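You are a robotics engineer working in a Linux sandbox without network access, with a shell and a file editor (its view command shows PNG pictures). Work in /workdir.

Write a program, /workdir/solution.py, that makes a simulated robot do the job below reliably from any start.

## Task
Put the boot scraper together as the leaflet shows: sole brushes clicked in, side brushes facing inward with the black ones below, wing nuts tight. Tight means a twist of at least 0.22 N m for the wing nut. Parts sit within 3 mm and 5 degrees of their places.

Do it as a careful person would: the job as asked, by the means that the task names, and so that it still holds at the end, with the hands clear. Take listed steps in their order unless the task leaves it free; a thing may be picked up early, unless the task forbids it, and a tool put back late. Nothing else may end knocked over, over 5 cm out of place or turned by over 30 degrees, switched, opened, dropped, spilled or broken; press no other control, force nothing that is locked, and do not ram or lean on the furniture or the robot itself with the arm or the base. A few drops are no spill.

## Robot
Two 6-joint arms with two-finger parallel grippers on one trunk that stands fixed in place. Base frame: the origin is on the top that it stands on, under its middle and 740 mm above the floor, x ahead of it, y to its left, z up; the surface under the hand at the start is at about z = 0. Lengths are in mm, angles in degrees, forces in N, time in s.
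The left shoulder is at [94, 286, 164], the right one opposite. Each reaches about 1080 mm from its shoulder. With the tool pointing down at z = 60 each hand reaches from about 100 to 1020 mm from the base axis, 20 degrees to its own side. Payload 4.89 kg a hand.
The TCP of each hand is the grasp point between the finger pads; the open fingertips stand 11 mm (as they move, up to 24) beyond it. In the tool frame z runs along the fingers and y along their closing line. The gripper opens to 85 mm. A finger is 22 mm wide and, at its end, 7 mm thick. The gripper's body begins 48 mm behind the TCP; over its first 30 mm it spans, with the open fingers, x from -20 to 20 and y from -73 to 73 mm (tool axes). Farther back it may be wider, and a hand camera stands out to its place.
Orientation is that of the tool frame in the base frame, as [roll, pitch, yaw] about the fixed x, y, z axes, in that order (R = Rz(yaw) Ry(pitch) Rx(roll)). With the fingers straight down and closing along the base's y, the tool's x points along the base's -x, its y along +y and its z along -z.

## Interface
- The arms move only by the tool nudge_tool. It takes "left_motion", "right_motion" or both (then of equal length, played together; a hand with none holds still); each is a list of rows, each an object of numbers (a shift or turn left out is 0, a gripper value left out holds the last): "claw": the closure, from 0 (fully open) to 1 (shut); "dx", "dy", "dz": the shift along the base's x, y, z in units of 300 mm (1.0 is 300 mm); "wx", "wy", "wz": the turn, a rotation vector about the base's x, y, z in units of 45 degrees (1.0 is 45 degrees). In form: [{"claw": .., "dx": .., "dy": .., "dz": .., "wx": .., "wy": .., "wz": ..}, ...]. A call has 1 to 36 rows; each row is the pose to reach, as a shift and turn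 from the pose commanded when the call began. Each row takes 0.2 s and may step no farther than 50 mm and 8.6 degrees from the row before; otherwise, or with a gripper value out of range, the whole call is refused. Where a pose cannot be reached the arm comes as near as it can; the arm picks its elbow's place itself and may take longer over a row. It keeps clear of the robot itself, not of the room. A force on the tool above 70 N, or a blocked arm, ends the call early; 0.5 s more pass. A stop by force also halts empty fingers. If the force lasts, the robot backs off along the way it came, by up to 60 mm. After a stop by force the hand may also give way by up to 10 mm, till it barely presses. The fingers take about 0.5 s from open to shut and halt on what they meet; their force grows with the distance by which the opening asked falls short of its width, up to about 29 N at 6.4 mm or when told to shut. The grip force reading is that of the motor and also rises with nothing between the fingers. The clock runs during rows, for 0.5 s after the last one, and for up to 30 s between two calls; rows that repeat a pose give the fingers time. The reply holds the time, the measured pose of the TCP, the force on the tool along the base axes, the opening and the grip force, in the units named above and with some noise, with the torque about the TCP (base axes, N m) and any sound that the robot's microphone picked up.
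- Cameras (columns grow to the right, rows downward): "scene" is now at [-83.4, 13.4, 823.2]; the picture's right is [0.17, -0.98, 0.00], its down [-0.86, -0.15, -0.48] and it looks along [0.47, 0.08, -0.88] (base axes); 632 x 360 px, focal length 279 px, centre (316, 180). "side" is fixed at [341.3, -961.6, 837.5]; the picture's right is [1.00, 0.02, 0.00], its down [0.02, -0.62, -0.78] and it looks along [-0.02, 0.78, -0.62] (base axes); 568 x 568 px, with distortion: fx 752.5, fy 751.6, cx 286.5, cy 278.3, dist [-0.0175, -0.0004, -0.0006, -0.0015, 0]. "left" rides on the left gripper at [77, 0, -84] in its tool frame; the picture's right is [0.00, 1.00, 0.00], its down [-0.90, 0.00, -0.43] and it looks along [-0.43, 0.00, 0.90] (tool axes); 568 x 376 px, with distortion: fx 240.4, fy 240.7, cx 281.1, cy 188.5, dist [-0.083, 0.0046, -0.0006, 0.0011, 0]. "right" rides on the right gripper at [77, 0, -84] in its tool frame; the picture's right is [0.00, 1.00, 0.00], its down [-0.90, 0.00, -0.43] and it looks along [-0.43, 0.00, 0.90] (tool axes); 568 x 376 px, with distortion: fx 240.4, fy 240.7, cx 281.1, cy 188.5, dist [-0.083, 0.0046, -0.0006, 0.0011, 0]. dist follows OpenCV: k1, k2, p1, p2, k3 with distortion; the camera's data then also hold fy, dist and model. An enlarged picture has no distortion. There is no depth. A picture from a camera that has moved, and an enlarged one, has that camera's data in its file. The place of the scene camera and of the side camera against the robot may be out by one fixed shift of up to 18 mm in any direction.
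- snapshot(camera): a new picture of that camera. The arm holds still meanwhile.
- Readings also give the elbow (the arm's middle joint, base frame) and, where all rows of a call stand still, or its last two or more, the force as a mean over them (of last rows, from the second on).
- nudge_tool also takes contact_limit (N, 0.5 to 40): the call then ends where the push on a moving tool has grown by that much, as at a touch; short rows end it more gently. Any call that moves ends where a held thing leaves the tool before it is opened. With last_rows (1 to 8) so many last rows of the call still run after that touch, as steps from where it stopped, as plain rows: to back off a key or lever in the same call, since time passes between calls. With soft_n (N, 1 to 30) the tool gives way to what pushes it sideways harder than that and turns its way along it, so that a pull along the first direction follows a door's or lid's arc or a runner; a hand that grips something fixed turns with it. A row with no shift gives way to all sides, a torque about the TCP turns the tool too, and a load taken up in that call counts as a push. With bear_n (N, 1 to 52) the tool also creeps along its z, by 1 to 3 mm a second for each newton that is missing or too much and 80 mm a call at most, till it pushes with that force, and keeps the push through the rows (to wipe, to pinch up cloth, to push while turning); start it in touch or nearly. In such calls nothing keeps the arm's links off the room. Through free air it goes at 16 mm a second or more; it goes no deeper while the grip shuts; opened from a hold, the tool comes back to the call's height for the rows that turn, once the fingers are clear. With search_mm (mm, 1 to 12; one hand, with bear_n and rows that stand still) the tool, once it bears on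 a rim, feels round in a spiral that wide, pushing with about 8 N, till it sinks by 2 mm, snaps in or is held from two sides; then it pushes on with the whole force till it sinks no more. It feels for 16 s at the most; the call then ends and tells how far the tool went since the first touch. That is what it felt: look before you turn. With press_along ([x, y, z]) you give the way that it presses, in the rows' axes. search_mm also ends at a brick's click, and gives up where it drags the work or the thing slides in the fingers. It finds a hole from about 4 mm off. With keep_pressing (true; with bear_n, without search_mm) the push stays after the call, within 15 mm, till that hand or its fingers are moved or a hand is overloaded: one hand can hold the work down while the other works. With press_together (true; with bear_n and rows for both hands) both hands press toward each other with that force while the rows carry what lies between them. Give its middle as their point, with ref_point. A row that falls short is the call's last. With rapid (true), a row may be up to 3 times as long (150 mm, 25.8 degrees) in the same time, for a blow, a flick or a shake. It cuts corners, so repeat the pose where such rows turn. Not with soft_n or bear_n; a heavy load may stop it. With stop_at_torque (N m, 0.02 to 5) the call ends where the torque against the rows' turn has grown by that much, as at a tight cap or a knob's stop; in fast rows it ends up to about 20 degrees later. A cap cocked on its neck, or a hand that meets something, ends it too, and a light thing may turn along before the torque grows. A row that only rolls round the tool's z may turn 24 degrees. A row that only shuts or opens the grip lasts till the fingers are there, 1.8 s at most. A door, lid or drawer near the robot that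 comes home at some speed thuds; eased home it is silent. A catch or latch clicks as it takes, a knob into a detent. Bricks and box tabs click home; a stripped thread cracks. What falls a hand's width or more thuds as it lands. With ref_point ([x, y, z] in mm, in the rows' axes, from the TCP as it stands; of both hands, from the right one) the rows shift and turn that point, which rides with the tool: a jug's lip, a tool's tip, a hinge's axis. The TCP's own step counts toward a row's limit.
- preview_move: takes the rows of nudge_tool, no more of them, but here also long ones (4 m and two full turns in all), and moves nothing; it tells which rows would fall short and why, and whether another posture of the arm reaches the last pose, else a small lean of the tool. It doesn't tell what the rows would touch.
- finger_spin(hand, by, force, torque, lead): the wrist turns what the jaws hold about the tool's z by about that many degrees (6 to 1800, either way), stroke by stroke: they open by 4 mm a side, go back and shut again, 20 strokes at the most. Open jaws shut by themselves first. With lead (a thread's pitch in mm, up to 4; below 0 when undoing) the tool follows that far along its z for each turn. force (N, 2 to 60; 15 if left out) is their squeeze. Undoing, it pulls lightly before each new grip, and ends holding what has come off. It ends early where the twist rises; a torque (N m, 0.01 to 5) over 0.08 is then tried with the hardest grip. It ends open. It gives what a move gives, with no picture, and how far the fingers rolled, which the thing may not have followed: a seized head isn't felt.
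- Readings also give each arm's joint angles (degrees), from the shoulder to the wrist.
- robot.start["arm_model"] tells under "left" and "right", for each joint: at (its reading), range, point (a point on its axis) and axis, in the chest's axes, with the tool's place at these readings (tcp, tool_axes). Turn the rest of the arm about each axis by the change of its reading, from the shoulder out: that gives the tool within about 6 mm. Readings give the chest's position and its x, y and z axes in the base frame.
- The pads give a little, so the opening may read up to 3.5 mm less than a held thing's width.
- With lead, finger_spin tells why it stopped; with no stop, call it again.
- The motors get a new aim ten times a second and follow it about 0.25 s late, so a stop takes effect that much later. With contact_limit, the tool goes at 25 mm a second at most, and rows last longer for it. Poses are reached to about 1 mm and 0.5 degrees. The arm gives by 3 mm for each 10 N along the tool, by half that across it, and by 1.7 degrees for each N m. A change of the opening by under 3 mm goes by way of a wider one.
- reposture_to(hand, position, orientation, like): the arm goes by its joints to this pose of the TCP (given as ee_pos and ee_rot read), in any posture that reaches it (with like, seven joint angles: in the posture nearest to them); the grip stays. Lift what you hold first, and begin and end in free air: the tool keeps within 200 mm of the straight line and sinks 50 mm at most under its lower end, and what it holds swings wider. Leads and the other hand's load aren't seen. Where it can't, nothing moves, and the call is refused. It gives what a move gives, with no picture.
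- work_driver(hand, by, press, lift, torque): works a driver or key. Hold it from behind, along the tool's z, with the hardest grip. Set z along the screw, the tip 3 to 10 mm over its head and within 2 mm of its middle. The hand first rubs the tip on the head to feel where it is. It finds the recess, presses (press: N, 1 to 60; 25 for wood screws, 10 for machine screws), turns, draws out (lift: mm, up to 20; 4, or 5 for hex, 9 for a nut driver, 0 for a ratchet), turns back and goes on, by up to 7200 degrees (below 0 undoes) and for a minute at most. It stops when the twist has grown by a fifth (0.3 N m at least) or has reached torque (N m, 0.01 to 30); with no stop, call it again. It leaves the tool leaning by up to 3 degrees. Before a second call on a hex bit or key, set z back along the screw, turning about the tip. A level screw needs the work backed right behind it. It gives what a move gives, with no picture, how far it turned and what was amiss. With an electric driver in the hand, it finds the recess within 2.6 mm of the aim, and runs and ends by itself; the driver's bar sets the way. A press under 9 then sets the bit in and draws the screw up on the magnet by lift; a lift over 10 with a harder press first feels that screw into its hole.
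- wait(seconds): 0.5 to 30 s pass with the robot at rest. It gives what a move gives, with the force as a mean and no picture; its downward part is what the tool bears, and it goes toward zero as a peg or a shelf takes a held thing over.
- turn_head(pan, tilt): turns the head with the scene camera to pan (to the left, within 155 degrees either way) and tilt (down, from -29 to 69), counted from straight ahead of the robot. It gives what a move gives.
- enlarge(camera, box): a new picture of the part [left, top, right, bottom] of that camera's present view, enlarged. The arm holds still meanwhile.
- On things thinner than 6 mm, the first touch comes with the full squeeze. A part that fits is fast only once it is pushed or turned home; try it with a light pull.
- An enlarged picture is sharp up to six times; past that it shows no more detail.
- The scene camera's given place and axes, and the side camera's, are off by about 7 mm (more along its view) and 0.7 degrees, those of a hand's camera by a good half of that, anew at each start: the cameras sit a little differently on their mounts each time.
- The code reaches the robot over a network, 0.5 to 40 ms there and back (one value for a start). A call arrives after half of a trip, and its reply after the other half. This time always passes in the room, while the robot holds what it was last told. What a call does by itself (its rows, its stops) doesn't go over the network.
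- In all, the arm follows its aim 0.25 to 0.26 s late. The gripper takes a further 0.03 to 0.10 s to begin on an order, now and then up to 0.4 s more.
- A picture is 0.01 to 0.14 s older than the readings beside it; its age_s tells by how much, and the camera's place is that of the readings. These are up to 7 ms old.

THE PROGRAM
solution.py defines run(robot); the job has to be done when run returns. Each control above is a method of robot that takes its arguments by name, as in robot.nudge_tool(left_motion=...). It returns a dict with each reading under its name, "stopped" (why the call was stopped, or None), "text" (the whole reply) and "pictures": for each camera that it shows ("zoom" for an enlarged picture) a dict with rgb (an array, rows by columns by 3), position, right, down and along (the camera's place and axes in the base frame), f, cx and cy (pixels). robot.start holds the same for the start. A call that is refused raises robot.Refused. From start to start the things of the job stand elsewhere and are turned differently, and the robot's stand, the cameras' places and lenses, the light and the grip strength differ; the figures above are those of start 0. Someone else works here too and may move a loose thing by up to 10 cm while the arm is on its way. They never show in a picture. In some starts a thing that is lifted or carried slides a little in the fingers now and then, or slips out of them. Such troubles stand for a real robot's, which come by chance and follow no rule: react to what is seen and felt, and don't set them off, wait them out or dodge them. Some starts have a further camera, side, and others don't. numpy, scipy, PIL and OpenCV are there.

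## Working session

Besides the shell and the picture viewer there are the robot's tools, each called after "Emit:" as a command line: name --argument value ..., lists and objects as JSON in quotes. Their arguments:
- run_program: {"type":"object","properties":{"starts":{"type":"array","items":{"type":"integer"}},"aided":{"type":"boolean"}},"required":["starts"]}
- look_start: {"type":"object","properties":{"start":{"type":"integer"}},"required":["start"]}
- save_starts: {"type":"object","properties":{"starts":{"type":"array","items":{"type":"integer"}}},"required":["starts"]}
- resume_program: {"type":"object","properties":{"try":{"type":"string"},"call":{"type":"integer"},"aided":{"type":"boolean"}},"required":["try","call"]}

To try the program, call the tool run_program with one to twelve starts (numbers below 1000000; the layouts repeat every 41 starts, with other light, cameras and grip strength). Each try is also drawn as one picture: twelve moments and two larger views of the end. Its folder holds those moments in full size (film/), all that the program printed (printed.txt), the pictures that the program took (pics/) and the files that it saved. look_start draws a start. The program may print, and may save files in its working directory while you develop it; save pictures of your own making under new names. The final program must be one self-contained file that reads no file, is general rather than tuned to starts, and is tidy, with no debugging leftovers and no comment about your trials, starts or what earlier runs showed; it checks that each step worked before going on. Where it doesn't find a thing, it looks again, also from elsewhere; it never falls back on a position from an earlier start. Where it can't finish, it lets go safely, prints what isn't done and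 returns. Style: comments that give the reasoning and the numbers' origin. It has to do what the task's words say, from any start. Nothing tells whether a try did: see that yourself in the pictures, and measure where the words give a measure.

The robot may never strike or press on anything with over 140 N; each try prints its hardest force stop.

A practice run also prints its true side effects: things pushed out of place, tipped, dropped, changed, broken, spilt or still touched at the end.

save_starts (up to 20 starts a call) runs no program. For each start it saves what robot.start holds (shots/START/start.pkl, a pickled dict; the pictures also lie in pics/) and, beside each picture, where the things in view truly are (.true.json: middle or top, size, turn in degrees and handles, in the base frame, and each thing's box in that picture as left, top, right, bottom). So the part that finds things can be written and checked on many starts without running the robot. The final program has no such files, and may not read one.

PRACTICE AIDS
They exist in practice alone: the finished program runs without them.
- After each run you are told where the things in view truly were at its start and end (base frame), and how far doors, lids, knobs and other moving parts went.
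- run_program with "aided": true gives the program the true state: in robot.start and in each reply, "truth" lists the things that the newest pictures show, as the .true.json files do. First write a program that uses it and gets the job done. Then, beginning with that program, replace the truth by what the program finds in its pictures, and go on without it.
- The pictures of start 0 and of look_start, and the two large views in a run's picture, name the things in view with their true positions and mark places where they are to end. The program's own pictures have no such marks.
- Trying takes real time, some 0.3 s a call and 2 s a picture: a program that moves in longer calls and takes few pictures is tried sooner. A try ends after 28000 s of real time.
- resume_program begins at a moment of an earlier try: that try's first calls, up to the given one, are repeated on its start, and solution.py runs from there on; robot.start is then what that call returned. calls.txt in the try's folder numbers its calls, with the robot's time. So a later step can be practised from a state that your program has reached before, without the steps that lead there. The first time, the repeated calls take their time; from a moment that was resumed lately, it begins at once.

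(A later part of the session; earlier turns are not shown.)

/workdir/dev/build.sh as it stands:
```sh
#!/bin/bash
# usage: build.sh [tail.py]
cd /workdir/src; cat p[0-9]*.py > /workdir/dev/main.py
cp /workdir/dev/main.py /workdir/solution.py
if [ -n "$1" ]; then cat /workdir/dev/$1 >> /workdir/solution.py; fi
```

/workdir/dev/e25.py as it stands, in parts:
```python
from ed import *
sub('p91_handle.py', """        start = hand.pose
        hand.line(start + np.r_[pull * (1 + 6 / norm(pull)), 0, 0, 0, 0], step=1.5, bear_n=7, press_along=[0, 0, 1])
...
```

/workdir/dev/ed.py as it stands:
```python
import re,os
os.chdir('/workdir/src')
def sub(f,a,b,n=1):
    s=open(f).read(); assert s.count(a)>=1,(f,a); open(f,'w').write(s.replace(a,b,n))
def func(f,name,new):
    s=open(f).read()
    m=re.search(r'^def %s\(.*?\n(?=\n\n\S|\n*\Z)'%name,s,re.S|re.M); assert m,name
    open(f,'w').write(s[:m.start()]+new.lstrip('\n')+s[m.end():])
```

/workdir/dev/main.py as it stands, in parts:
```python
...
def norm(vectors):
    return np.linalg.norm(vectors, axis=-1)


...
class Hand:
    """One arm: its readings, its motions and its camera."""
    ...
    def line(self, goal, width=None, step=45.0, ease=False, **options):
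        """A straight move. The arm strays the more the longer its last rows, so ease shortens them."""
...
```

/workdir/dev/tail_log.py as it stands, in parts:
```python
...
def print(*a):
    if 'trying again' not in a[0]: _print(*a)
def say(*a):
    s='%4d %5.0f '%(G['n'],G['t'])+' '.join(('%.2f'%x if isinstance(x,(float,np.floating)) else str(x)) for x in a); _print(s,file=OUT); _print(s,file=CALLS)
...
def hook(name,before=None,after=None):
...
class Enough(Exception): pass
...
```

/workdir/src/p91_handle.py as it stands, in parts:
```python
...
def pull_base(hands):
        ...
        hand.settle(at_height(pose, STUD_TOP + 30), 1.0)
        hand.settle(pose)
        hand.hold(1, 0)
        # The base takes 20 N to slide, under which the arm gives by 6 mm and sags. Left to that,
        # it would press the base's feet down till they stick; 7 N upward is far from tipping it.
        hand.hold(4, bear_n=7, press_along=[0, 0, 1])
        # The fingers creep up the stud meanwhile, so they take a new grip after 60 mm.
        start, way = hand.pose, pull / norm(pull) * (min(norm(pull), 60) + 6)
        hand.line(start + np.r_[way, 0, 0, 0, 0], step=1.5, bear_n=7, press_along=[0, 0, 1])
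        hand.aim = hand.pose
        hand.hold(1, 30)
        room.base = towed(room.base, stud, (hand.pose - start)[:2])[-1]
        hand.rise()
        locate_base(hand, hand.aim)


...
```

```bash
cd /workdir; awk '$1>=20 && $1<=40' runs/042_start258/all.txt | sed -E 's/ +/ /g' | cut -c1-230
```

```text
 20 36.4 l r8 [173.6, 602.1, 619.6] [-179.9, 0.3, -99.9] F [-0.2, 0.4, 0.2] M [0.0, 0.01, -0.02] w 85.1 
 21 39.4 r r12 [281.7, 46.7, 321.4] [-179.8, -13.0, -179.8] F [0.1, 0.1, 0.7] M [0.01, 0.01, -0.05] w 85.1 
 24 41.5 r r7 [575.6, 46.6, 320.8] [179.9, -13.0, -179.6] F [0.4, 0.2, 0.9] M [-0.03, 0.03, -0.02] w 85.1 
 27 44.4 r r7 [575.7, -214.3, 320.6] [-180.0, -13.0, 179.9] F [-0.3, 0.5, -0.4] M [-0.04, 0.0, 0.02] w 85.1 
 30 46.6 r r7 [281.4, -213.7, 321.9] [180.0, -12.8, 179.9] F [-0.4, 0.3, 0.2] M [0.01, 0.03, 0.01] w 85.1 
 33 51.0 r r20 [341.9, 224.9, 205.5] [-179.4, 0.1, 85.8] F [-0.4, 0.2, 0.2] M [-0.02, -0.03, 0.04] w 85.1 
 33 51 TROUBLE in calibrate : the right arm was held up on its way
 34 55.6 r r16 [311.2, -319.6, 620.1] [179.7, -0.2, 179.7] F [-0.9, -0.1, -0.7] M [-0.02, 0.03, 0.04] w 85.1 
 35 60.0 l r19 [355.3, 534.4, 300.5] [-152.1, -35.8, -49.5] F [-0.4, 0.2, -0.2] M [-0.03, -0.03, 0.02] w 85.1 
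 38 63.2 l r12 [175.0, 601.5, 620.0] [-179.8, 0.2, -99.8] F [0.8, 0.0, 0.9] M [0.0, 0.03, 0.0] w 85.1 
 39 67.0 r r16 [588.5, 208.1, 321.6] [-179.6, -12.8, 120.0] F [-0.3, 0.6, -0.2] M [0.01, -0.02, -0.02] w 85.1 
```

```bash
cd /workdir/dev; cat > e26.py <<'EOF'
from ed import *
sub('p91_handle.py', """        hand.line(start + np.r_[way, 0, 0, 0, 0], step=1.5, bear_n=7, press_along=[0, 0, 1])
""", """        poses = np.linspace(hand.aim, start + np.r_[way, 0, 0, 0, 0], int(norm(way) / 1.9) + 2)
        hand.follow(poses, bear_n=7, press_along=[0, 0, 1])
""")
EOF
python3 e26.py; cd /workdir/dev; cp tail_log.py tail_why.py; cat >> tail_why.py <<'EOF'
_follow=Hand.follow
def follow(self,poses,*a,**k):
    n=len(self.shunned); aim=self.aim
    r=_follow(self,poses,*a,**k)
    if len(self.shunned)>n:
        say('SHORT aim',aim,'rows',np.atleast_2d(poses)[-3:],'pose',self.pose,'other',self.other.pose); say(self.reply['text']); raise Enough()
    return r
Hand.follow=follow
def _stop(*a): raise Enough()
hook('line_up',before=_stop)
EOF
cd ..; dev/build.sh tail_why.py; python3 dev/lint.py | tail -2; python3 -c "print(int(66/1.9)+2)"
```

```text
undefined []
lines 2386 long []
36
```

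Emit:
run_program --starts '[258,271,272]' --aided true

```text
start 258: the program ran to its end; ended at 51 s after 33 calls; force stops 0; side effects: none; picture: runs/043_start258/film.png
truly, at the start (base frame, mm): scraper base middle [302.0, 278.0, 50.0], turned -91.0 degrees; scraper bar middle [477.0, 243.0, 21.0], turned 103.0 degrees; stiff side brush middle [317.0, 472.0, 13.0], turned -89.0 degrees; soft side brush middle [323.0, 544.0, 13.0], turned -90.0 degrees; stiff side brush middle [322.0, 16.0, 13.0], turned 87.0 degrees; soft side brush middle [276.0, 101.0, 13.0], turned 92.0 degrees; spacer sleeve middle [386.0, 677.0, 14.0], turned -46.0 degrees; spacer sleeve middle [607.0, 527.0, 14.0], turned -129.0 degrees; spacer sleeve middle [433.0, 120.0, 14.0], turned -176.0 degrees; spacer sleeve middle [519.0, -5.0, 14.0], turned 133.0 degrees; sole brush middle [366.0, 616.0, 18.0], turned -101.0 degrees; sole brush middle [312.0, -86.0, 18.0], turned -94.0 degrees; wing nut middle [253.0, 696.0, 10.0], turned -96.0 degrees; wing nut middle [521.0, 622.0, 10.0], turned 8.0 degrees; wing nut middle [615.0, 8.0, 10.0], turned -172.0 degrees; wing nut middle [449.0, -61.0, 10.0], turned 81.0 degrees
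truly, at the end (base frame, mm): scraper base middle [302.0, 278.0, 50.0], turned -91.0 degrees; scraper bar middle [477.0, 243.0, 21.0], turned 103.0 degrees; stiff side brush middle [317.0, 472.0, 13.0], turned -89.0 degrees; soft side brush middle [323.0, 544.0, 13.0], turned -90.0 degrees; stiff side brush middle [322.0, 16.0, 13.0], turned 87.0 degrees; soft side brush middle [276.0, 101.0, 13.0], turned 92.0 degrees; spacer sleeve middle [386.0, 677.0, 14.0], turned -46.0 degrees; spacer sleeve middle [607.0, 527.0, 14.0], turned -129.0 degrees; spacer sleeve middle [433.0, 120.0, 14.0], turned -176.0 degrees; spacer sleeve middle [519.0, -5.0, 14.0], turned 133.0 degrees; sole brush middle [366.0, 616.0, 18.0], turned -101.0 degrees; sole brush middle [312.0, -86.0, 18.0], turned -94.0 degrees; wing nut middle [253.0, 696.0, 10.0], turned -96.0 degrees; wing nut middle [521.0, 622.0, 10.0], turned 8.0 degrees; wing nut middle [615.0, 8.0, 10.0], turned -172.0 degrees; wing nut middle [449.0, -61.0, 10.0], turned 81.0 degrees
dev limit

start 271: the program ran to its end; ended at 316 s after 236 calls; force stops 0; side effects: bs floor0 is still touched; picture: runs/043_start271/film.png
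truly, at the start (base frame, mm): scraper base middle [286.0, 471.0, 50.0], turned -2.0 degrees; scraper bar middle [460.0, 400.0, 21.0], turned 75.0 degrees; stiff side brush middle [286.0, 635.0, 13.0], turned -103.0 degrees; soft side brush middle [395.0, 745.0, 13.0], turned -90.0 degrees; stiff side brush middle [296.0, 223.0, 13.0], turned 92.0 degrees; soft side brush middle [211.0, 307.0, 13.0], turned 96.0 degrees; spacer sleeve middle [259.0, 812.0, 14.0], turned 161.0 degrees; spacer sleeve middle [399.0, 654.0, 14.0], turned 71.0 degrees; spacer sleeve middle [401.0, 45.0, 14.0], turned -166.0 degrees; spacer sleeve middle [429.0, 98.0, 14.0], turned -39.0 degrees; sole brush middle [144.0, 817.0, 18.0], turned -10.0 degrees; sole brush middle [194.0, 122.0, 18.0], turned -90.0 degrees; wing nut middle [421.0, 889.0, 10.0], turned -68.0 degrees; wing nut middle [524.0, 772.0, 10.0], turned 68.0 degrees; wing nut middle [435.0, 254.0, 10.0], turned -151.0 degrees; wing nut middle [541.0, 184.0, 10.0], turned 52.0 degrees
truly, at the end (base frame, mm): scraper base middle [382.0, 434.0, 50.0], turned -1.0 degrees; scraper bar middle [494.0, 632.0, 21.0], turned 90.0 degrees; stiff side brush middle [286.0, 635.0, 13.0], turned -103.0 degrees; soft side brush middle [395.0, 745.0, 13.0], turned -90.0 degrees; stiff side brush middle [296.0, 223.0, 13.0], turned 92.0 degrees; soft side brush middle [620.0, 132.0, 13.0], turned -45.0 degrees; spacer sleeve middle [259.0, 812.0, 14.0], turned 161.0 degrees; spacer sleeve middle [399.0, 654.0, 14.0], turned 71.0 degrees; spacer sleeve middle [401.0, 45.0, 14.0], turned -166.0 degrees; spacer sleeve middle [429.0, 98.0, 14.0], turned -39.0 degrees; sole brush middle [144.0, 817.0, 170.0], turned -10.0 degrees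; sole brush middle [194.0, 122.0, 18.0], turned -90.0 degrees; wing nut middle [421.0, 889.0, 10.0], turned -68.0 degrees; wing nut middle [524.0, 772.0, 10.0], turned 68.0 degrees; wing nut middle [435.0, 254.0, 10.0], turned -151.0 degrees; wing nut middle [541.0, 184.0, 10.0], turned 52.0 degrees
dev limit

start 272: the program ran to its end; ended at 248 s after 216 calls; force stops 0; side effects: bs floor1 is still touched; picture: runs/043_start272/film.png
truly, at the start (base frame, mm): scraper base middle [265.0, 573.0, 50.0], turned 168.0 degrees; scraper bar middle [473.0, 636.0, 21.0], turned -93.0 degrees; stiff side brush middle [354.0, 760.0, 13.0], turned -89.0 degrees; soft side brush middle [178.0, 857.0, 13.0], turned -78.0 degrees; stiff side brush middle [314.0, 314.0, 13.0], turned 91.0 degrees; soft side brush middle [239.0, 394.0, 13.0], turned 89.0 degrees; spacer sleeve middle [637.0, 903.0, 14.0], turned -166.0 degrees; spacer sleeve middle [476.0, 945.0, 14.0], turned -96.0 degrees; spacer sleeve middle [375.0, 392.0, 14.0], turned 141.0 degrees; spacer sleeve middle [468.0, 376.0, 14.0], turned -80.0 degrees; sole brush middle [267.0, 981.0, 18.0], turned 108.0 degrees; sole brush middle [267.0, 226.0, 18.0], turned 101.0 degrees; wing nut middle [542.0, 916.0, 10.0], turned -62.0 degrees; wing nut middle [582.0, 812.0, 10.0], turned 154.0 degrees; wing nut middle [560.0, 295.0, 10.0], turned 146.0 degrees; wing nut middle [456.0, 200.0, 10.0], turned 166.0 degrees
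truly, at the end (base frame, mm): scraper base middle [369.0, 615.0, 50.0], turned 178.0 degrees; scraper bar middle [370.0, 855.0, 21.0], turned -180.0 degrees; stiff side brush middle [354.0, 760.0, 13.0], turned -89.0 degrees; soft side brush middle [178.0, 857.0, 13.0], turned -78.0 degrees; stiff side brush middle [314.0, 314.0, 13.0], turned 91.0 degrees; soft side brush middle [239.0, 394.0, 13.0], turned 89.0 degrees; spacer sleeve middle [637.0, 903.0, 14.0], turned -166.0 degrees; spacer sleeve middle [476.0, 945.0, 14.0], turned -96.0 degrees; spacer sleeve middle [375.0, 392.0, 14.0], turned 141.0 degrees; spacer sleeve middle [468.0, 376.0, 14.0], turned -80.0 degrees; sole brush middle [267.0, 981.0, 18.0], turned 108.0 degrees; sole brush middle [266.0, 228.0, 168.0], turned 101.0 degrees; wing nut middle [542.0, 916.0, 10.0], turned -62.0 degrees; wing nut middle [582.0, 812.0, 10.0], turned 154.0 degrees; wing nut middle [560.0, 295.0, 10.0], turned 146.0 degrees; wing nut middle [456.0, 200.0, 10.0], turned 166.0 degrees
dev limit
```

```bash
cd /workdir; grep -A32 SHORT runs/043_start258/log.txt | cut -c1-420; for r in 271 272; do grep -E "press_along': \[0, 0, 1\]|plan|pulled" runs/043_start$r/all.txt | sed -E 's/ +/ /g; s/\{.*\}//' | cut -c1-200; done
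```

```text
  33    51 SHORT aim [ 281.7 -213.   322.    -0.1   12.9    0.2] rows [[345.  244.5 201.7  -0.    0.2 -98.6]
 [345.4 247.2 201.   -0.    0.1 -99.2]
 [345.6 249.  200.5  -0.    0.1 -99.6]] pose [342.5 226.1 206.    0.3   0.7 -94.8] other [174.3 602.4 619.2   0.3  -0.2  79.8]
  33    51 time_s: 50.6
left_ee_pos: [174.3, 602.5, 619.2]
left_ee_rot: [-179.9, 0.2, -100.1]
left_wrist_force: [0.8, -0.1, -0.3]
left_moment: [-0.02, 0.01, -0.01]
left_gripper_width: 85.1
left_gripper_force: 0.1
left_joint angles: [-96.7, -24.1, 0.0, 62.0, 38.0, 89.8, -16.9]
left_elbow: [88.7, 247.7, 551.3]
right_ee_pos: [342.5, 226.1, 206.0]
right_ee_rot: [-179.3, -0.2, 85.2]
right_wrist_force: [0.1, 0.9, 0.3]
right_moment: [0.01, 0.0, -0.01]
right_gripper_width: 85.1
right_gripper_force: 0.1
right_joint angles: [55.2, 29.6, 0.0, 73.0, 102.4, 89.3, 150.0]
right_elbow: [176.8, -244.5, 532.5]
right hand out of reach, approached as far as the arm can: row 16 (row 16: the arm would meet the other arm; short by 8.0 mm and 2.0 degrees)
right joints allow a turn about the tool's z of: [20.0, -320.0]
chest position: [0.1, -0.1, 164.1]
chest axes: [[1.0, 0.0, 0.0], [0.0, 1.0, 0.0], [0.0, 0.0, 1.0]]
  33    51 ENOUGH
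  33    51 END cpu 3.76 real 65.33 pics 18
 77 74 plan [ 95. -35.] [111. -45.6] left 75 -> [397.1 424.7] 357.91
 91 116 pulled [286.1 470.2] 357.91
 91 116 plan [ 95. -35.] [111. -45.6] left 75 -> [397.1 424.7] 357.91
 112 169 pulled [286.1 470.2] 357.91
 112 169 plan [ 95. -35.] [111. -45.6] left 75 -> [397.1 424.7] 357.91
 123 188.2 l r4  [379.9, 431.7, 76.6] [179.7, -0.1, -105.0] F [1.0, 1.3, -5.9] M [0.0, -0.05, 0.03] w 7.7 
 124 195.9 l r36  [435.3, 408.6, 95.7] [178.9, -0.2, -104.8] F [-18.8, 6.5, -2.5] M [0.04, 0.16, 0.11] w 7.7 
 131 201 pulled [340.8 448.1] 358.94
 131 201 plan [ 95. -35.] [ 41.9 -16.3] left 75 -> [382.7 431.8] 358.94
 144 214.3 l r4  [435.5, 411.1, 76.3] [-180.0, 0.0, -105.1] F [4.2, -2.5, -5.5] M [-0.07, -0.12, 0.05] w 7.4 
 145 220.4 l r28  [476.1, 394.9, 90.5] [179.0, 0.1, -104.8] F [-21.0, 6.0, -2.5] M [0.13, 0.2, 0.03] w 7.4 
 152 226 pulled [381.4 433.1] 359.59
 78 66 plan [-95. -35.] [94.8 73.6] left 315 -> [367. 621.4] 182.95
 92 106 pulled [265.5 574.1] 167.59
 92 106 plan [-95. -35.] [94.8 73.6] left 315 -> [367. 621.4] 182.95
 104 122.2 l r4  [365.1, 588.4, 76.3] [-180.0, 0.5, 134.8] F [0.7, 1.9, -9.1] M [0.0, -0.01, -0.06] w 7.4 
 105 130.0 l r36  [412.6, 625.2, 93.4] [-179.1, 0.2, 135.3] F [-15.7, -11.1, -5.1] M [-0.15, 0.2, 0.07] w 7.4 
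 112 135 pulled [311.4 598.3] 178.27
 112 135 plan [-95. -35.] [56.9 19. ] left 105 -> [368.3 617.4] 178.27
 128 155.1 l r4  [407.3, 629.7, 76.0] [-180.0, -0.2, -74.7] F [0.5, 0.7, -5.5] M [0.01, -0.05, -0.02] w 7.6 
 129 162.8 l r36  [465.0, 648.6, 87.2] [179.2, -0.4, -74.7] F [-16.9, -7.6, -3.7] M [-0.05, 0.15, -0.03] w 7.6 
 135 167 pulled [369. 616.3] 178.23
```

```bash
cd /workdir; cat src/p6_find.py src/p7_fit.py
```

```text
# ---------------------------------------------------------------- finding things by their colours

def ramp(value, low, high):
    return np.clip((value - low) / (high - low), 0, 1)


def surfaces(plan):
    """How much each cell looks like each material, 0 to 1.

    Red and blue tint against the table's, as measured: wood 0.16, -0.18; yellow bristles 0.13, -0.6;
    brass 0.2, -0.75; steel -0.05, 0.16; paper -0.04, 0.12; the base -0.26, 0.05; red bristles 0.2 to
    0.7, -0.2. Bristles that are black or red are also darker than any shadow.
    """
    bare = plan.tint[plan.seen & (norm(plan.tint[..., :2]) < 0.08) & (plan.tint[..., 2] > -1.2)]
    here = np.median(bare, 0) if len(bare) > 0.1 * plan.seen.size else 0  # the light differs from place to place
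    red, blue, light = np.moveaxis((plan.tint - here) * ~plan.glare[..., None], -1, 0)
    dark, golden, green = ramp(light, -0.8, -1.15), ramp(blue, -0.3, -0.45), ramp(red, -0.12, -0.19)
    table = ramp(np.hypot(red, blue), 0.09, 0.045) * ramp(light, -1.6, -1.2)
    wood = ramp(red, 0.06, 0.11) * ramp(red, 0.32, 0.26) * (1 - golden) * ramp(light, -1.4, -1.0)
    return {"table": table,
            "green": green * ramp(blue, 0.2, 0.14),
            "ground": np.maximum(table, green),
            "gap": 0.4 + 0.6 * np.maximum(table, green),  # may hold a neighbour's side, seen at a slant
            "grey": ramp(blue - red, 0.05, 0.14) * (1 - green) * ramp(light, -1.3, -1.0),
            "wood": wood,
            "woodless": 1 - 0.7 * wood,
            "golden": golden * ramp(red, 0.42, 0.3),
            "brass": golden * ramp(red, 0.42, 0.3) * ramp(red, 0.12, 0.17),
            "black": dark * ramp(red, 0.15, 0.06) * (1 - green),
            "red": dark * ramp(red, 0.06, 0.16) * ramp(blue, -0.6, -0.4),
            "filled": 1 - table}


def grid(xs, ys):
    return np.array(list(itertools.product(xs, ys)), float)


def spread(half, count):
    return np.linspace(-half, half, count)


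def ring(radius, count=12):
    return radius * heading(np.arange(count) * 360 / count)


def frame(half_length, half_width, count):
    return np.r_[grid(spread(half_length, count), (-half_width, half_width)),
                 grid((-half_length, half_length), spread(half_width * 0.6, count))]


def both_sides(*points):
    return np.r_[points, np.multiply(points, (-1, 1))]


def side_brush_pattern(bristles):
    return 24, 360, [(bristles, grid(spread(68, 9), (4, 13, 22))), ("wood", grid(spread(74, 8), (-23, -13, -4))),
                     ("gap", np.r_[grid((-85, 85), (-20, -6, 10)), grid(spread(60, 4), (-34, 34))])]


def upturned_brush_pattern(bristles):
    return 46, 180, [(bristles, grid(spread(68, 9), (-6, 0, 6))), ("gap", frame(86, 21, 4)),
                     ("woodless", grid(spread(60, 5), (-24, -32))), ("woodless", grid(spread(60, 5), (24, 32)))]


BRUSH_BACK_PATTERN = 53, 180, [("wood", grid(spread(72, 10), (-9, 0, 9))), ("gap", frame(85, 20, 4))]
# For each kind: the height at which it is looked for, the turn after which it looks the same, and
# the places in its own frame that have to show a certain material.
PATTERNS = {
    BASE: (13, 180, [("green", frame(115, 94, 7)), ("filled", grid(spread(90, 4), spread(70, 4))),
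                     ("table", frame(129, 107, 7))]),
    BLACK: side_brush_pattern("black"),
    YELLOW: side_brush_pattern("golden"),
    SOLE: (28, 180, [("red", grid(spread(57, 9), (-12, 0, 12))), ("gap", frame(74, 26, 4))]),
    BAR: (42, 180, [("grey", grid(spread(62, 14), (0,))), ("ground", grid(spread(55, 5), (-13,))),
                    ("ground", grid(spread(55, 5), (13,))), ("ground", grid((-72, 72, -80, 80), (0,)))]),
    NUT: (13, 180, [("golden", ring(5.5, 8)), ("golden", grid((-16, -12, 12, 16), (0,))),
                    ("ground", np.r_[grid((-16, 16), (-10, 10)), grid((0,), (-15, 15)), grid((-28, 28), (0,))])]),
    SLEEVE: (28, 0, [("grey", ring(6.5)), ("ground", ring(14))]),
    LYING[SOLE]: (30, 360, [("red", grid(spread(55, 9), (3, 9, 15))), ("wood", grid(spread(60, 8), (-15, -10, -5))),
                            ("gap", frame(74, 26, 4))]),
    UPSIDE_DOWN[SOLE]: (36, 180, [("wood", grid(spread(58, 9), (-14, 0, 14))), ("gap", frame(72, 24, 4))]),
    UPSIDE_DOWN[BLACK]: BRUSH_BACK_PATTERN,
    UPSIDE_DOWN[YELLOW]: BRUSH_BACK_PATTERN,
    LYING[BLACK]: upturned_brush_pattern("black"),
    LYING[YELLOW]: upturned_brush_pattern("golden"),
    LYING[BAR]: (12, 180, [("grey", grid(spread(60, 9), (-17, -6, 6, 17))), ("ground", grid(spread(55, 5), (-26,))),
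                           ("ground", grid(spread(55, 5), (26,))), ("ground", grid((-70, 70), (-12, 12)))]),
    # The flanks of a lying sleeve mirror the table, which leaves a grey stripe 12 wide.
    LYING[SLEEVE]: (14, 180, [("grey", grid((-3.5, 0, 3.5), spread(12, 7))), ("ground", grid((-12, 12), spread(11, 3))),
                              ("ground", grid((-3, 3), (-17, 17)))]),
    LYING[NUT]: (7, 360, [("golden", grid((-5, 0, 5), (-9, -4))),
                          ("golden", both_sides((11, -1), (14, 3), (17, 5), (15, 7))),
                          ("ground", both_sides((3, 8), (14, -9), (19, -4), (24, 5), (15, 14), (4, -17)))]),
}
# A match is the product of a pattern's shares. Below these, other things can match as well as parts.
SURE_MATCH = dict.fromkeys(PATTERNS, 0.65) | {
    BASE: 0.55, BLACK: 0.5, YELLOW: 0.5, NUT: 0.68, UPSIDE_DOWN[NUT]: 0.68,
    BAR: 0.8, LYING[BAR]: 0.8, BAR_ON_END: 0.8, SLEEVE: 0.88, LYING[SLEEVE]: 0.85}
LEAST_MATCH = 0.3
# The bar's ends look like sleeves, and one brush's wood like another's.
LOOK_ALIKES = {SLEEVE: [BAR], LYING[SLEEVE]: [BAR],
               **{UPSIDE_DOWN[kind]: [SOLE, BLACK, YELLOW] for kind in (SOLE, BLACK, YELLOW)}}


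def find(kind, pictures, centre, reach, taken, z=0.0, astray=False):
    """Things of a kind with their middle within reach of a point, to a few mm, the best first.

    Places inside the boxes of taken are left out. A thing astray may have anything else round it,
    and all pictures that see a place have a say in how it looks.
    """
    height, period, pattern = PATTERNS[kind]
    cell = float(np.clip(min(kind.length, kind.width) / 12, 1.5, 4))
    half = reach + 0.8 * kind.length + 20
    groups = [[picture] for picture in pictures] if astray else [pictures]
    plans = [Plan(group, centre - half, centre + half, z + height, cell) for group in groups]
    plan, views, votes = plans[0], sum(plan.seen for plan in plans), [(surfaces(plan), plan.seen) for plan in plans]
    shows = {name: np.float32(sum(vote[name] * seen for vote, seen in votes) / np.maximum(views, 1)
                              + 0.3 * (views == 0)) for name in votes[0][0]}  # what is hidden may be anything
    if kind.standing is NUT and z > 60:  # up there it has to stand out from the yellow bristles
        shows["golden"] = shows["brass"]
    own = shows[pattern[0][0]]
    if astray:
        shows["ground"], shows["gap"] = 1 - own, 1 - 0.6 * own

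    def match(places, yaws):
        """The score at each place for each yaw."""
        scores = 1.0
        for name, points in pattern:
            at = (places[:, None, None] + points @ about_z(yaws)[:, :2, :2].swapaxes(1, 2) - plan.low) / cell
            shares = cv2.remap(shows[name], at.reshape(len(places), -1, 2).astype(np.float32),
                               None, cv2.INTER_LINEAR)
            scores = scores * shares.reshape(at.shape[:-1]).mean(-1)
        return scores

    size = int(min(kind.width, 100) / cell) | 1
    likely = (cv2.blur(own * (views > 0), (size, size)) > 0.12) & (norm(plan.xy - centre) < reach)
    if kind.standing in (SLEEVE, BAR):  # steel parts stand in the open, unlike the like-coloured paper
        likely &= cv2.blur(shows["ground"], (3 * size, 3 * size)) > 0.45
    if kind is BAR:
        likely &= shows["grey"] > 0.6
    spacing = 1 if kind is SLEEVE else 2
    places = plan.xy[::spacing, ::spacing][likely[::spacing, ::spacing]]
    places = places[box_distance(on_table(places) + height * UP / 4, taken) > 0]
    yaw_step = 300 * spacing * cell / 2.5 / max(kind.length, kind.width)
    yaws = np.arange(0, period or 1, yaw_step)
    if not len(places):
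        return []
    scores = np.concatenate([match(chunk, yaws) for chunk in np.array_split(places, len(places) // 500 + 1)])
    found = []
    while scores.max() > LEAST_MATCH / 2 and len(found) < 8:
        place, yaw = np.unravel_index(scores.argmax(), scores.shape)
        around = places[place] + grid(spread(4 * cell, 13), spread(4 * cell, 13))
        turns = yaws[yaw] + spread(yaw_step, 9) * bool(period)
        fine = match(around, turns)
        weights = np.maximum(fine - 0.93 * fine.max(), 0)  # the middle of a flat top
        thing = Thing(kind, weights.sum(1) @ around / weights.sum(), weights.sum(0) @ turns / weights.sum(),
                      z, float(fine.max()), astray)
        scores[box_distance(on_table(places), [thing.box()]) < kind.width / 2] = 0
        scores[place] = 0
        found.append(thing)
    return sorted((thing for thing in found if thing.score > LEAST_MATCH), key=lambda thing: -thing.score)


def sure_parts(room):
    return [part for part in room.loose if part.score > SURE_MATCH[part.kind] and not part.astray]


def trust(room, part):
    """A part that is seen, its score weighed by where it is.

    It counts less at a place that has fooled the eye, had its colour from the start or lies far off
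    the kit's half of the table, and more at an empty place of its own, where much of it is hidden.
    """
    material = PATTERNS[part.kind][2][0][0]
    doubts = near(part.xy, [other.xy for other in room.let_downs], 12)
    doubts += 1.5 * (near(part.xy, room.foreign.get(material, []), 25) > 10)
    doubts += int(part.xy[1] < room.corner[1] - 1020)
    doubts -= any(place.holds(part, room.base) for place in room.empty_places())
    return replace(part, score=min(part.score * 0.7 ** doubts, 1))


def find_astray(room, kind, pictures, centre, reach, levels=(0,)):
    """Parts of a kind, whichever way up, the best first. Views from several sides agree on their level."""
    others = sure_parts(room)
    solids = room.scraper(studs=()) + [part.box() for part in others]

    def masked(picture, twins):
        picture = copy.copy(picture)
        for shape in room.scraper() + [part.box() for part in others]:
            picture.hide(box_corners(shape, 1), shape[6] - 8)
        for part in others + [place.on(room.base) for place in room.filled]:
            if part.kind in twins:
                picture.hide(box_corners(part.box(NUT.length if part.kind is NUT else None), 3))
        return picture

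    def highest_rest(xy, within):
        """Nothing floats: how high the things near a point reach."""
        shapes = room.scraper(() if kind is SLEEVE else STUDS) + solids + room.clutter  # a sleeve would slide down
        tops = [shape[6] for shape in shapes if box_distance(on_table(xy), [shape]) < within]
        return max(tops + [36 * (near(xy, room.foreign["filled"], within) > 0)])

    found = []
    for variant in [variant for variant in PATTERNS if variant.standing is kind]:
        views = [masked(picture, (kind, *LOOK_ALIKES.get(variant, ()))) for picture in pictures]
        half = max(variant.length, variant.width) / 2
        for z in [z for z in levels if z < highest_rest(centre, reach + half) + 6]:
            lean = 10 if kind.length > 100 else 3  # a long part may have one end on something
            taken = room.furniture() + [shape for shape in solids if shape[6] > z + lean]
            found += [trust(room, part) for part in find(variant, views, centre, reach, taken, z, astray=True)
                      if z < highest_rest(part.xy, half) + 6  # one end may lie under an easel, whose sides are open
                      and np.median(box_distance(part.spine(), room.furniture())) > variant.width / 3]
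    best = sort_out(found, lambda kind: 3)
    for part in best:  # the middle of the levels that fit about as well
        same = [other for other in found if other.kind is part.kind and norm(other.xy - part.xy) < kind.width / 2]
        weights = np.maximum([other.score - 0.9 * part.score for other in same], 0)
        middle = np.average([np.r_[other.xy, other.z] for other in same], 0, weights)
        part.xy, part.z = middle[:2], middle[2] * (middle[2] > 5)
    return best


def easels(plan):
    """Wedges for the leaflets, which lean back on easels that reach to the table's far edge."""
    far = plan.xy[..., 0].max()
    paper = (plan.tint[..., 1] - plan.tint[..., 0] > 0.085) & (plan.xy[..., 0] > far - 260)
    paper[:, -1] = paper[0] = True  # closes the printed figures that the plan's border cuts
    wedges = []
    for patch in plan.patches(ndimage.binary_fill_holes(paper), 60, 10000):
        rows = np.unique(patch[:, 1])
        fronts = np.array([patch[patch[:, 1] == y, 0].min() for y in rows])
        at_front = fronts < np.percentile(fronts, 20) + 25  # farther back, the sheet hides more than it covers
        rows, fronts = rows[at_front], fronts[at_front]
        slope = theilslopes(fronts, rows)[0] if np.ptp(rows) > 300 else 0.0
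        yaw = -np.degrees(np.arctan(slope))
        # The sheet is 420 wide and rises 265 over 153; the plan may end before its right side does.
        right, left = min(rows.min(), rows.max() - 420), rows.max()
        front = np.array([np.median(fronts - slope * rows) + slope * (left + right) / 2, (left + right) / 2])
        wedges.append(box(front + (153 / 2 - plan.cell) * heading(yaw), yaw, 153, left - right + 6, 265, wedge=True))
        wedges.append(box(front + 200 * heading(yaw), yaw, 100, left - right + 6, 265))
    return wedges


def clutter(plan, known):
    """Boxes round the other strongly coloured things, taken to be as high as the highest part."""
    other = (norm(plan.tint[..., :2]) > 0.2) | (plan.tint[..., 2] < -1.5)
    leaflets = plan.xy[..., 0].max() - 180  # beyond this, colours are those of the printed figures
    patches = [patch for patch in plan.patches(other, 5, 100)
               if np.median(box_distance(on_table(patch), known)) > 12 and patch[:, 0].min() < leaflets]
    shapes = [cv2.minAreaRect(patch.astype(np.float32)) for patch in patches]
    return [box(middle, yaw, size[0] + 4, size[1] + 4, 42) for middle, size, yaw in shapes]


def sort_out(candidates, wanted):
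    """The likeliest things that don't overlap, as many as are wanted of a kind."""
    def rank(thing):  # a bit of a big thing can pass for a small one, but not the other way round
        return 0.3 * thing.astray - thing.score - thing.kind.standing.width / 100

    kept = []
    for thing in sorted(candidates, key=rank):
        kind = thing.kind.standing
        free = all(box_distance(on_table(thing.xy), [other.box()]) > kind.width / 3 for other in kept)
        if free and sum(other.kind.standing is kind for other in kept) < wanted(kind):
            kept.append(thing)
    return kept


# ---------------------------------------------------------------- measuring things by their edges

def line_edge(start, end, z, count, weight=1.0, foot=None):
    """Rows of x, y, z, z of the foot, outward normal and weight; the outside is on the right.

    An edge with a foot is an outline: seen from its outside, it lies at the foot of the upright face.
    """
    along = np.subtract(end, start)
    normal = np.array([along[1], -along[0]]) / norm(along)
    rest = [z, z if foot is None else foot, *normal, weight / count]
    return np.c_[np.linspace(start, end, count), np.tile(rest, (count, 1))]


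def round_edge(centre, radius, z, weight=1.0, foot=None, angles=np.arange(0, 360, 10)):
    rest = np.ones((len(angles), 1))
    return np.c_[centre + radius * heading(angles), z * rest, (z if foot is None else foot) * rest,
                 heading(angles), weight / len(angles) * rest]


def both_ends(edges):
    """The edges, and the same turned by half a turn."""
    return np.r_[edges, edges * [-1, -1, 1, 1, -1, -1, 1]]


@dataclass(frozen=True, eq=False)
class Outline:
    """Edges of a thing. inside tells which way the tints change on entering it, if that is known."""
    edges: np.ndarray
    inside: tuple = None
    blur: float = 0.25


HUB_ANGLES = np.r_[25:156:10]
SIDE_BRUSH_OUTLINE = Outline(np.r_[round_edge((-50, -13.5), 5, 26), round_edge((50, -13.5), 5, 26),
                                   line_edge((-70, -0.5), (70, -0.5), 26, 30, 0.5)], blur=0.5)
OUTLINES = {
    BLACK: SIDE_BRUSH_OUTLINE,
    YELLOW: SIDE_BRUSH_OUTLINE,
    SOLE: Outline(both_ends(np.r_[line_edge((65, -15), (65, 15), 16, 25, foot=0),
                                  line_edge((-55, -18), (62, -18), 16, 40, foot=0)]), (1, -0.7, 0), 0.5),
    BAR: Outline(both_ends(np.r_[line_edge((65, -2), (65, 2), 42, 9, 0.5),
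                                 line_edge((-60, -2.8), (60, -2.8), 42, 40)]), (-1, 1, 0), 0.4),
    SLEEVE: Outline(np.r_[round_edge((0, 0), 8.9, 28), round_edge((0, 0), 4.6, 28, 0.6)]),
    NUT: Outline(both_ends(np.r_[round_edge((0, 0), 8.4, 10.5, foot=0, angles=HUB_ANGLES),
                                 line_edge((11, -2), (17, -2), 17, 6, 0.15, foot=10),
                                 line_edge((17, 2), (11, 2), 17, 6, 0.15, foot=10)]), (0.1, -0.35, 0)),
}
TURN_REACH = {BLACK: 3, YELLOW: 3, SOLE: 3, BAR: 3, SLEEVE: 0, NUT: 8}  # by how much find can be out
LEAST_FIT = {BLACK: 0.5, YELLOW: 0.5, SOLE: 0.25, BAR: 0.3, SLEEVE: 0.45, NUT: 0.3}  # 60 % of a usual fit
# The bar's end face, which narrows toward its top edge.
END_CORNERS = [(-21, 6), (-21, -6), (11, -6), (21, -2.8), (21, 2.8), (11, 6), (-21, 6)]
END_OUTLINE = Outline(np.concatenate([line_edge(start, end, BAR.length, 12)
                                      for start, end in zip(END_CORNERS, END_CORNERS[1:])]), blur=0.3)
# A stud's top is a plain disc: an edge round it, and none inside.
STUD_OUTLINE = Outline(np.r_[round_edge((0, 0), 3, 0), round_edge((0, 0), 1.9, 0, -0.5),
                             round_edge((0, 0), 0.9, 0, -0.3)], blur=0.15)


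def measure(picture, thing, outline, reach, turn=0.0):
    """The thing moved to where its edges fit the picture best, with the fit as its score (0 to 1).

    reach is how far to search, along and across the thing, and turn by how many degrees.
    """
    pixel = picture.pixel_size(thing.points(outline.edges[:, :3]).mean(0))
    reach = np.broadcast_to(np.asarray(reach, float), 2)
    radius = norm(outline.edges[:, :2]).max()
    step = max(1.5 * outline.blur, pixel, reach.max() / 20)
    spans, score = np.r_[reach, np.radians(turn) * radius], 0.0
    while step > 0.015:
        if step >= outline.blur / 3 or not score:
            blur = max(max(outline.blur, 0.7 * step) / pixel, 0.9)
            tint = tints(cv2.GaussianBlur(picture.rgb.astype(np.float32), (0, 0), blur) + 8)
            tint = tint * [2, 2, 1] if outline.inside is None else tint @ np.array(outline.inside)[:, None]
            # Scaled so that a clean step of the tints by 1 gives 1, whatever the blur.
            slopes = [2.5 * blur * slope.astype(np.float32) for slope in np.gradient(tint, axis=(1, 0))]
        local, foot = outline.edges[:, :3].copy(), outline.edges[:, 3]
        normals, weights = on_table(outline.edges[:, 4:6]) @ about_z(thing.yaw).T, outline.edges[:, 6]
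        facing = ((picture.place - thing.points(local)) * normals).sum(1) > 0
        local[facing, 2] = foot[facing]
        points = thing.points(local)
        pixels = picture.project(points)
        across = (picture.project(points + np.cross(UP, normals)) - pixels) @ [[0, -1], [1, 0]]
        outward = picture.project(points + normals) - pixels
        across *= (np.sign((across * outward).sum(1)) / norm(across))[:, None]
        # How the pixels move for a mm along, a mm across, and a turn by a mm at the radius.
        motions = [on_table(heading(thing.yaw)), on_table(heading(thing.yaw + 90)),
                   np.cross(UP, points - on_table(thing.xy)) / radius]
        moves = np.stack([(picture.project(points + m) - picture.project(points - m)) / 2 for m in motions])
        trials = np.array(list(itertools.product(*[step * np.arange(-n, n + 1) for n in np.ceil(spans / step)])))
        scores = []
        for chunk in np.array_split(trials, len(trials) // 4000 + 1):
            at = (pixels + np.tensordot(chunk, moves, 1)).astype(np.float32)
            change = sum(cv2.remap(slope, at, None, cv2.INTER_LINEAR).reshape(*at.shape[:2], -1)
                         * across[:, axis, None].astype(np.float32) for axis, slope in enumerate(slopes))
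            change = norm(change) if outline.inside is None else np.maximum(-change[..., 0], 0)
            scores.append(change / (change + 0.1) @ (weights * picture.shows(points)))
        scores = np.concatenate(scores)
        best, score = trials[scores.argmax()], scores.max() / max(weights[weights > 0].sum(), 1e-9) + 1e-9
        thing = replace(thing, xy=thing.points([*best[:2], 0])[:2], yaw=thing.yaw + np.degrees(best[2] / radius))
        spans, step = np.minimum(spans, step), step / 3
    return replace(thing, score=float(score))


@dataclass
class Sighting:
    """Where the top of a stud shows in a picture."""
    picture: Picture
    index: int
    pixel: np.ndarray
    weight: float = 1.0

    def miss(self, base):
        top = stud_tops(base)[self.index]
        return (self.picture.project(top) - self.pixel) * self.picture.pixel_size(top) * self.weight


def sight_stud(picture, base, index, reach):
    top = stud_tops(base)[index]
    stud = measure(picture, Thing(BASE, top[:2], 0, top[2]), STUD_OUTLINE, reach)
    whole = picture.shows(stud.points(on_table(ring(4.5)))).all()
    # Tops fit with 0.4 and more, other things with 0.32 at most.
    return [Sighting(picture, index, picture.project(stud.points([0, 0, 0])))] if whole and stud.score > 0.35 else []


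def fit_base(base, sightings, cameras=()):
    """The base where the sightings put it. Cameras that are named have their mounts fitted too."""
    def moved(change):
        for i, camera in enumerate(cameras):
            camera.mount = change[4 + 6 * i:10 + 6 * i]
        return replace(base, xy=base.xy + change[:2], yaw=base.yaw + change[2], z=base.z + change[3])

    # What to expect: a mount is out by 4 mm and half a degree, a sighting by 0.15 mm.
    leeway = np.r_[50, 50, 10, 1 if cameras else 0.01, np.tile([4, 4, 4, 0.5, 0.5, 0.5], len(cameras))]

    def misses(change):
        trial = moved(change)
        return np.concatenate([sighting.miss(trial) for sighting in sightings] + [0.15 * change / leeway])

    change = np.zeros(len(leeway))
    for loss, scale in (("soft_l1", 1.0), ("cauchy", 0.3)):
        change = least_squares(misses, change, loss=loss, f_scale=scale, x_scale=leeway).x
    return moved(change)
```

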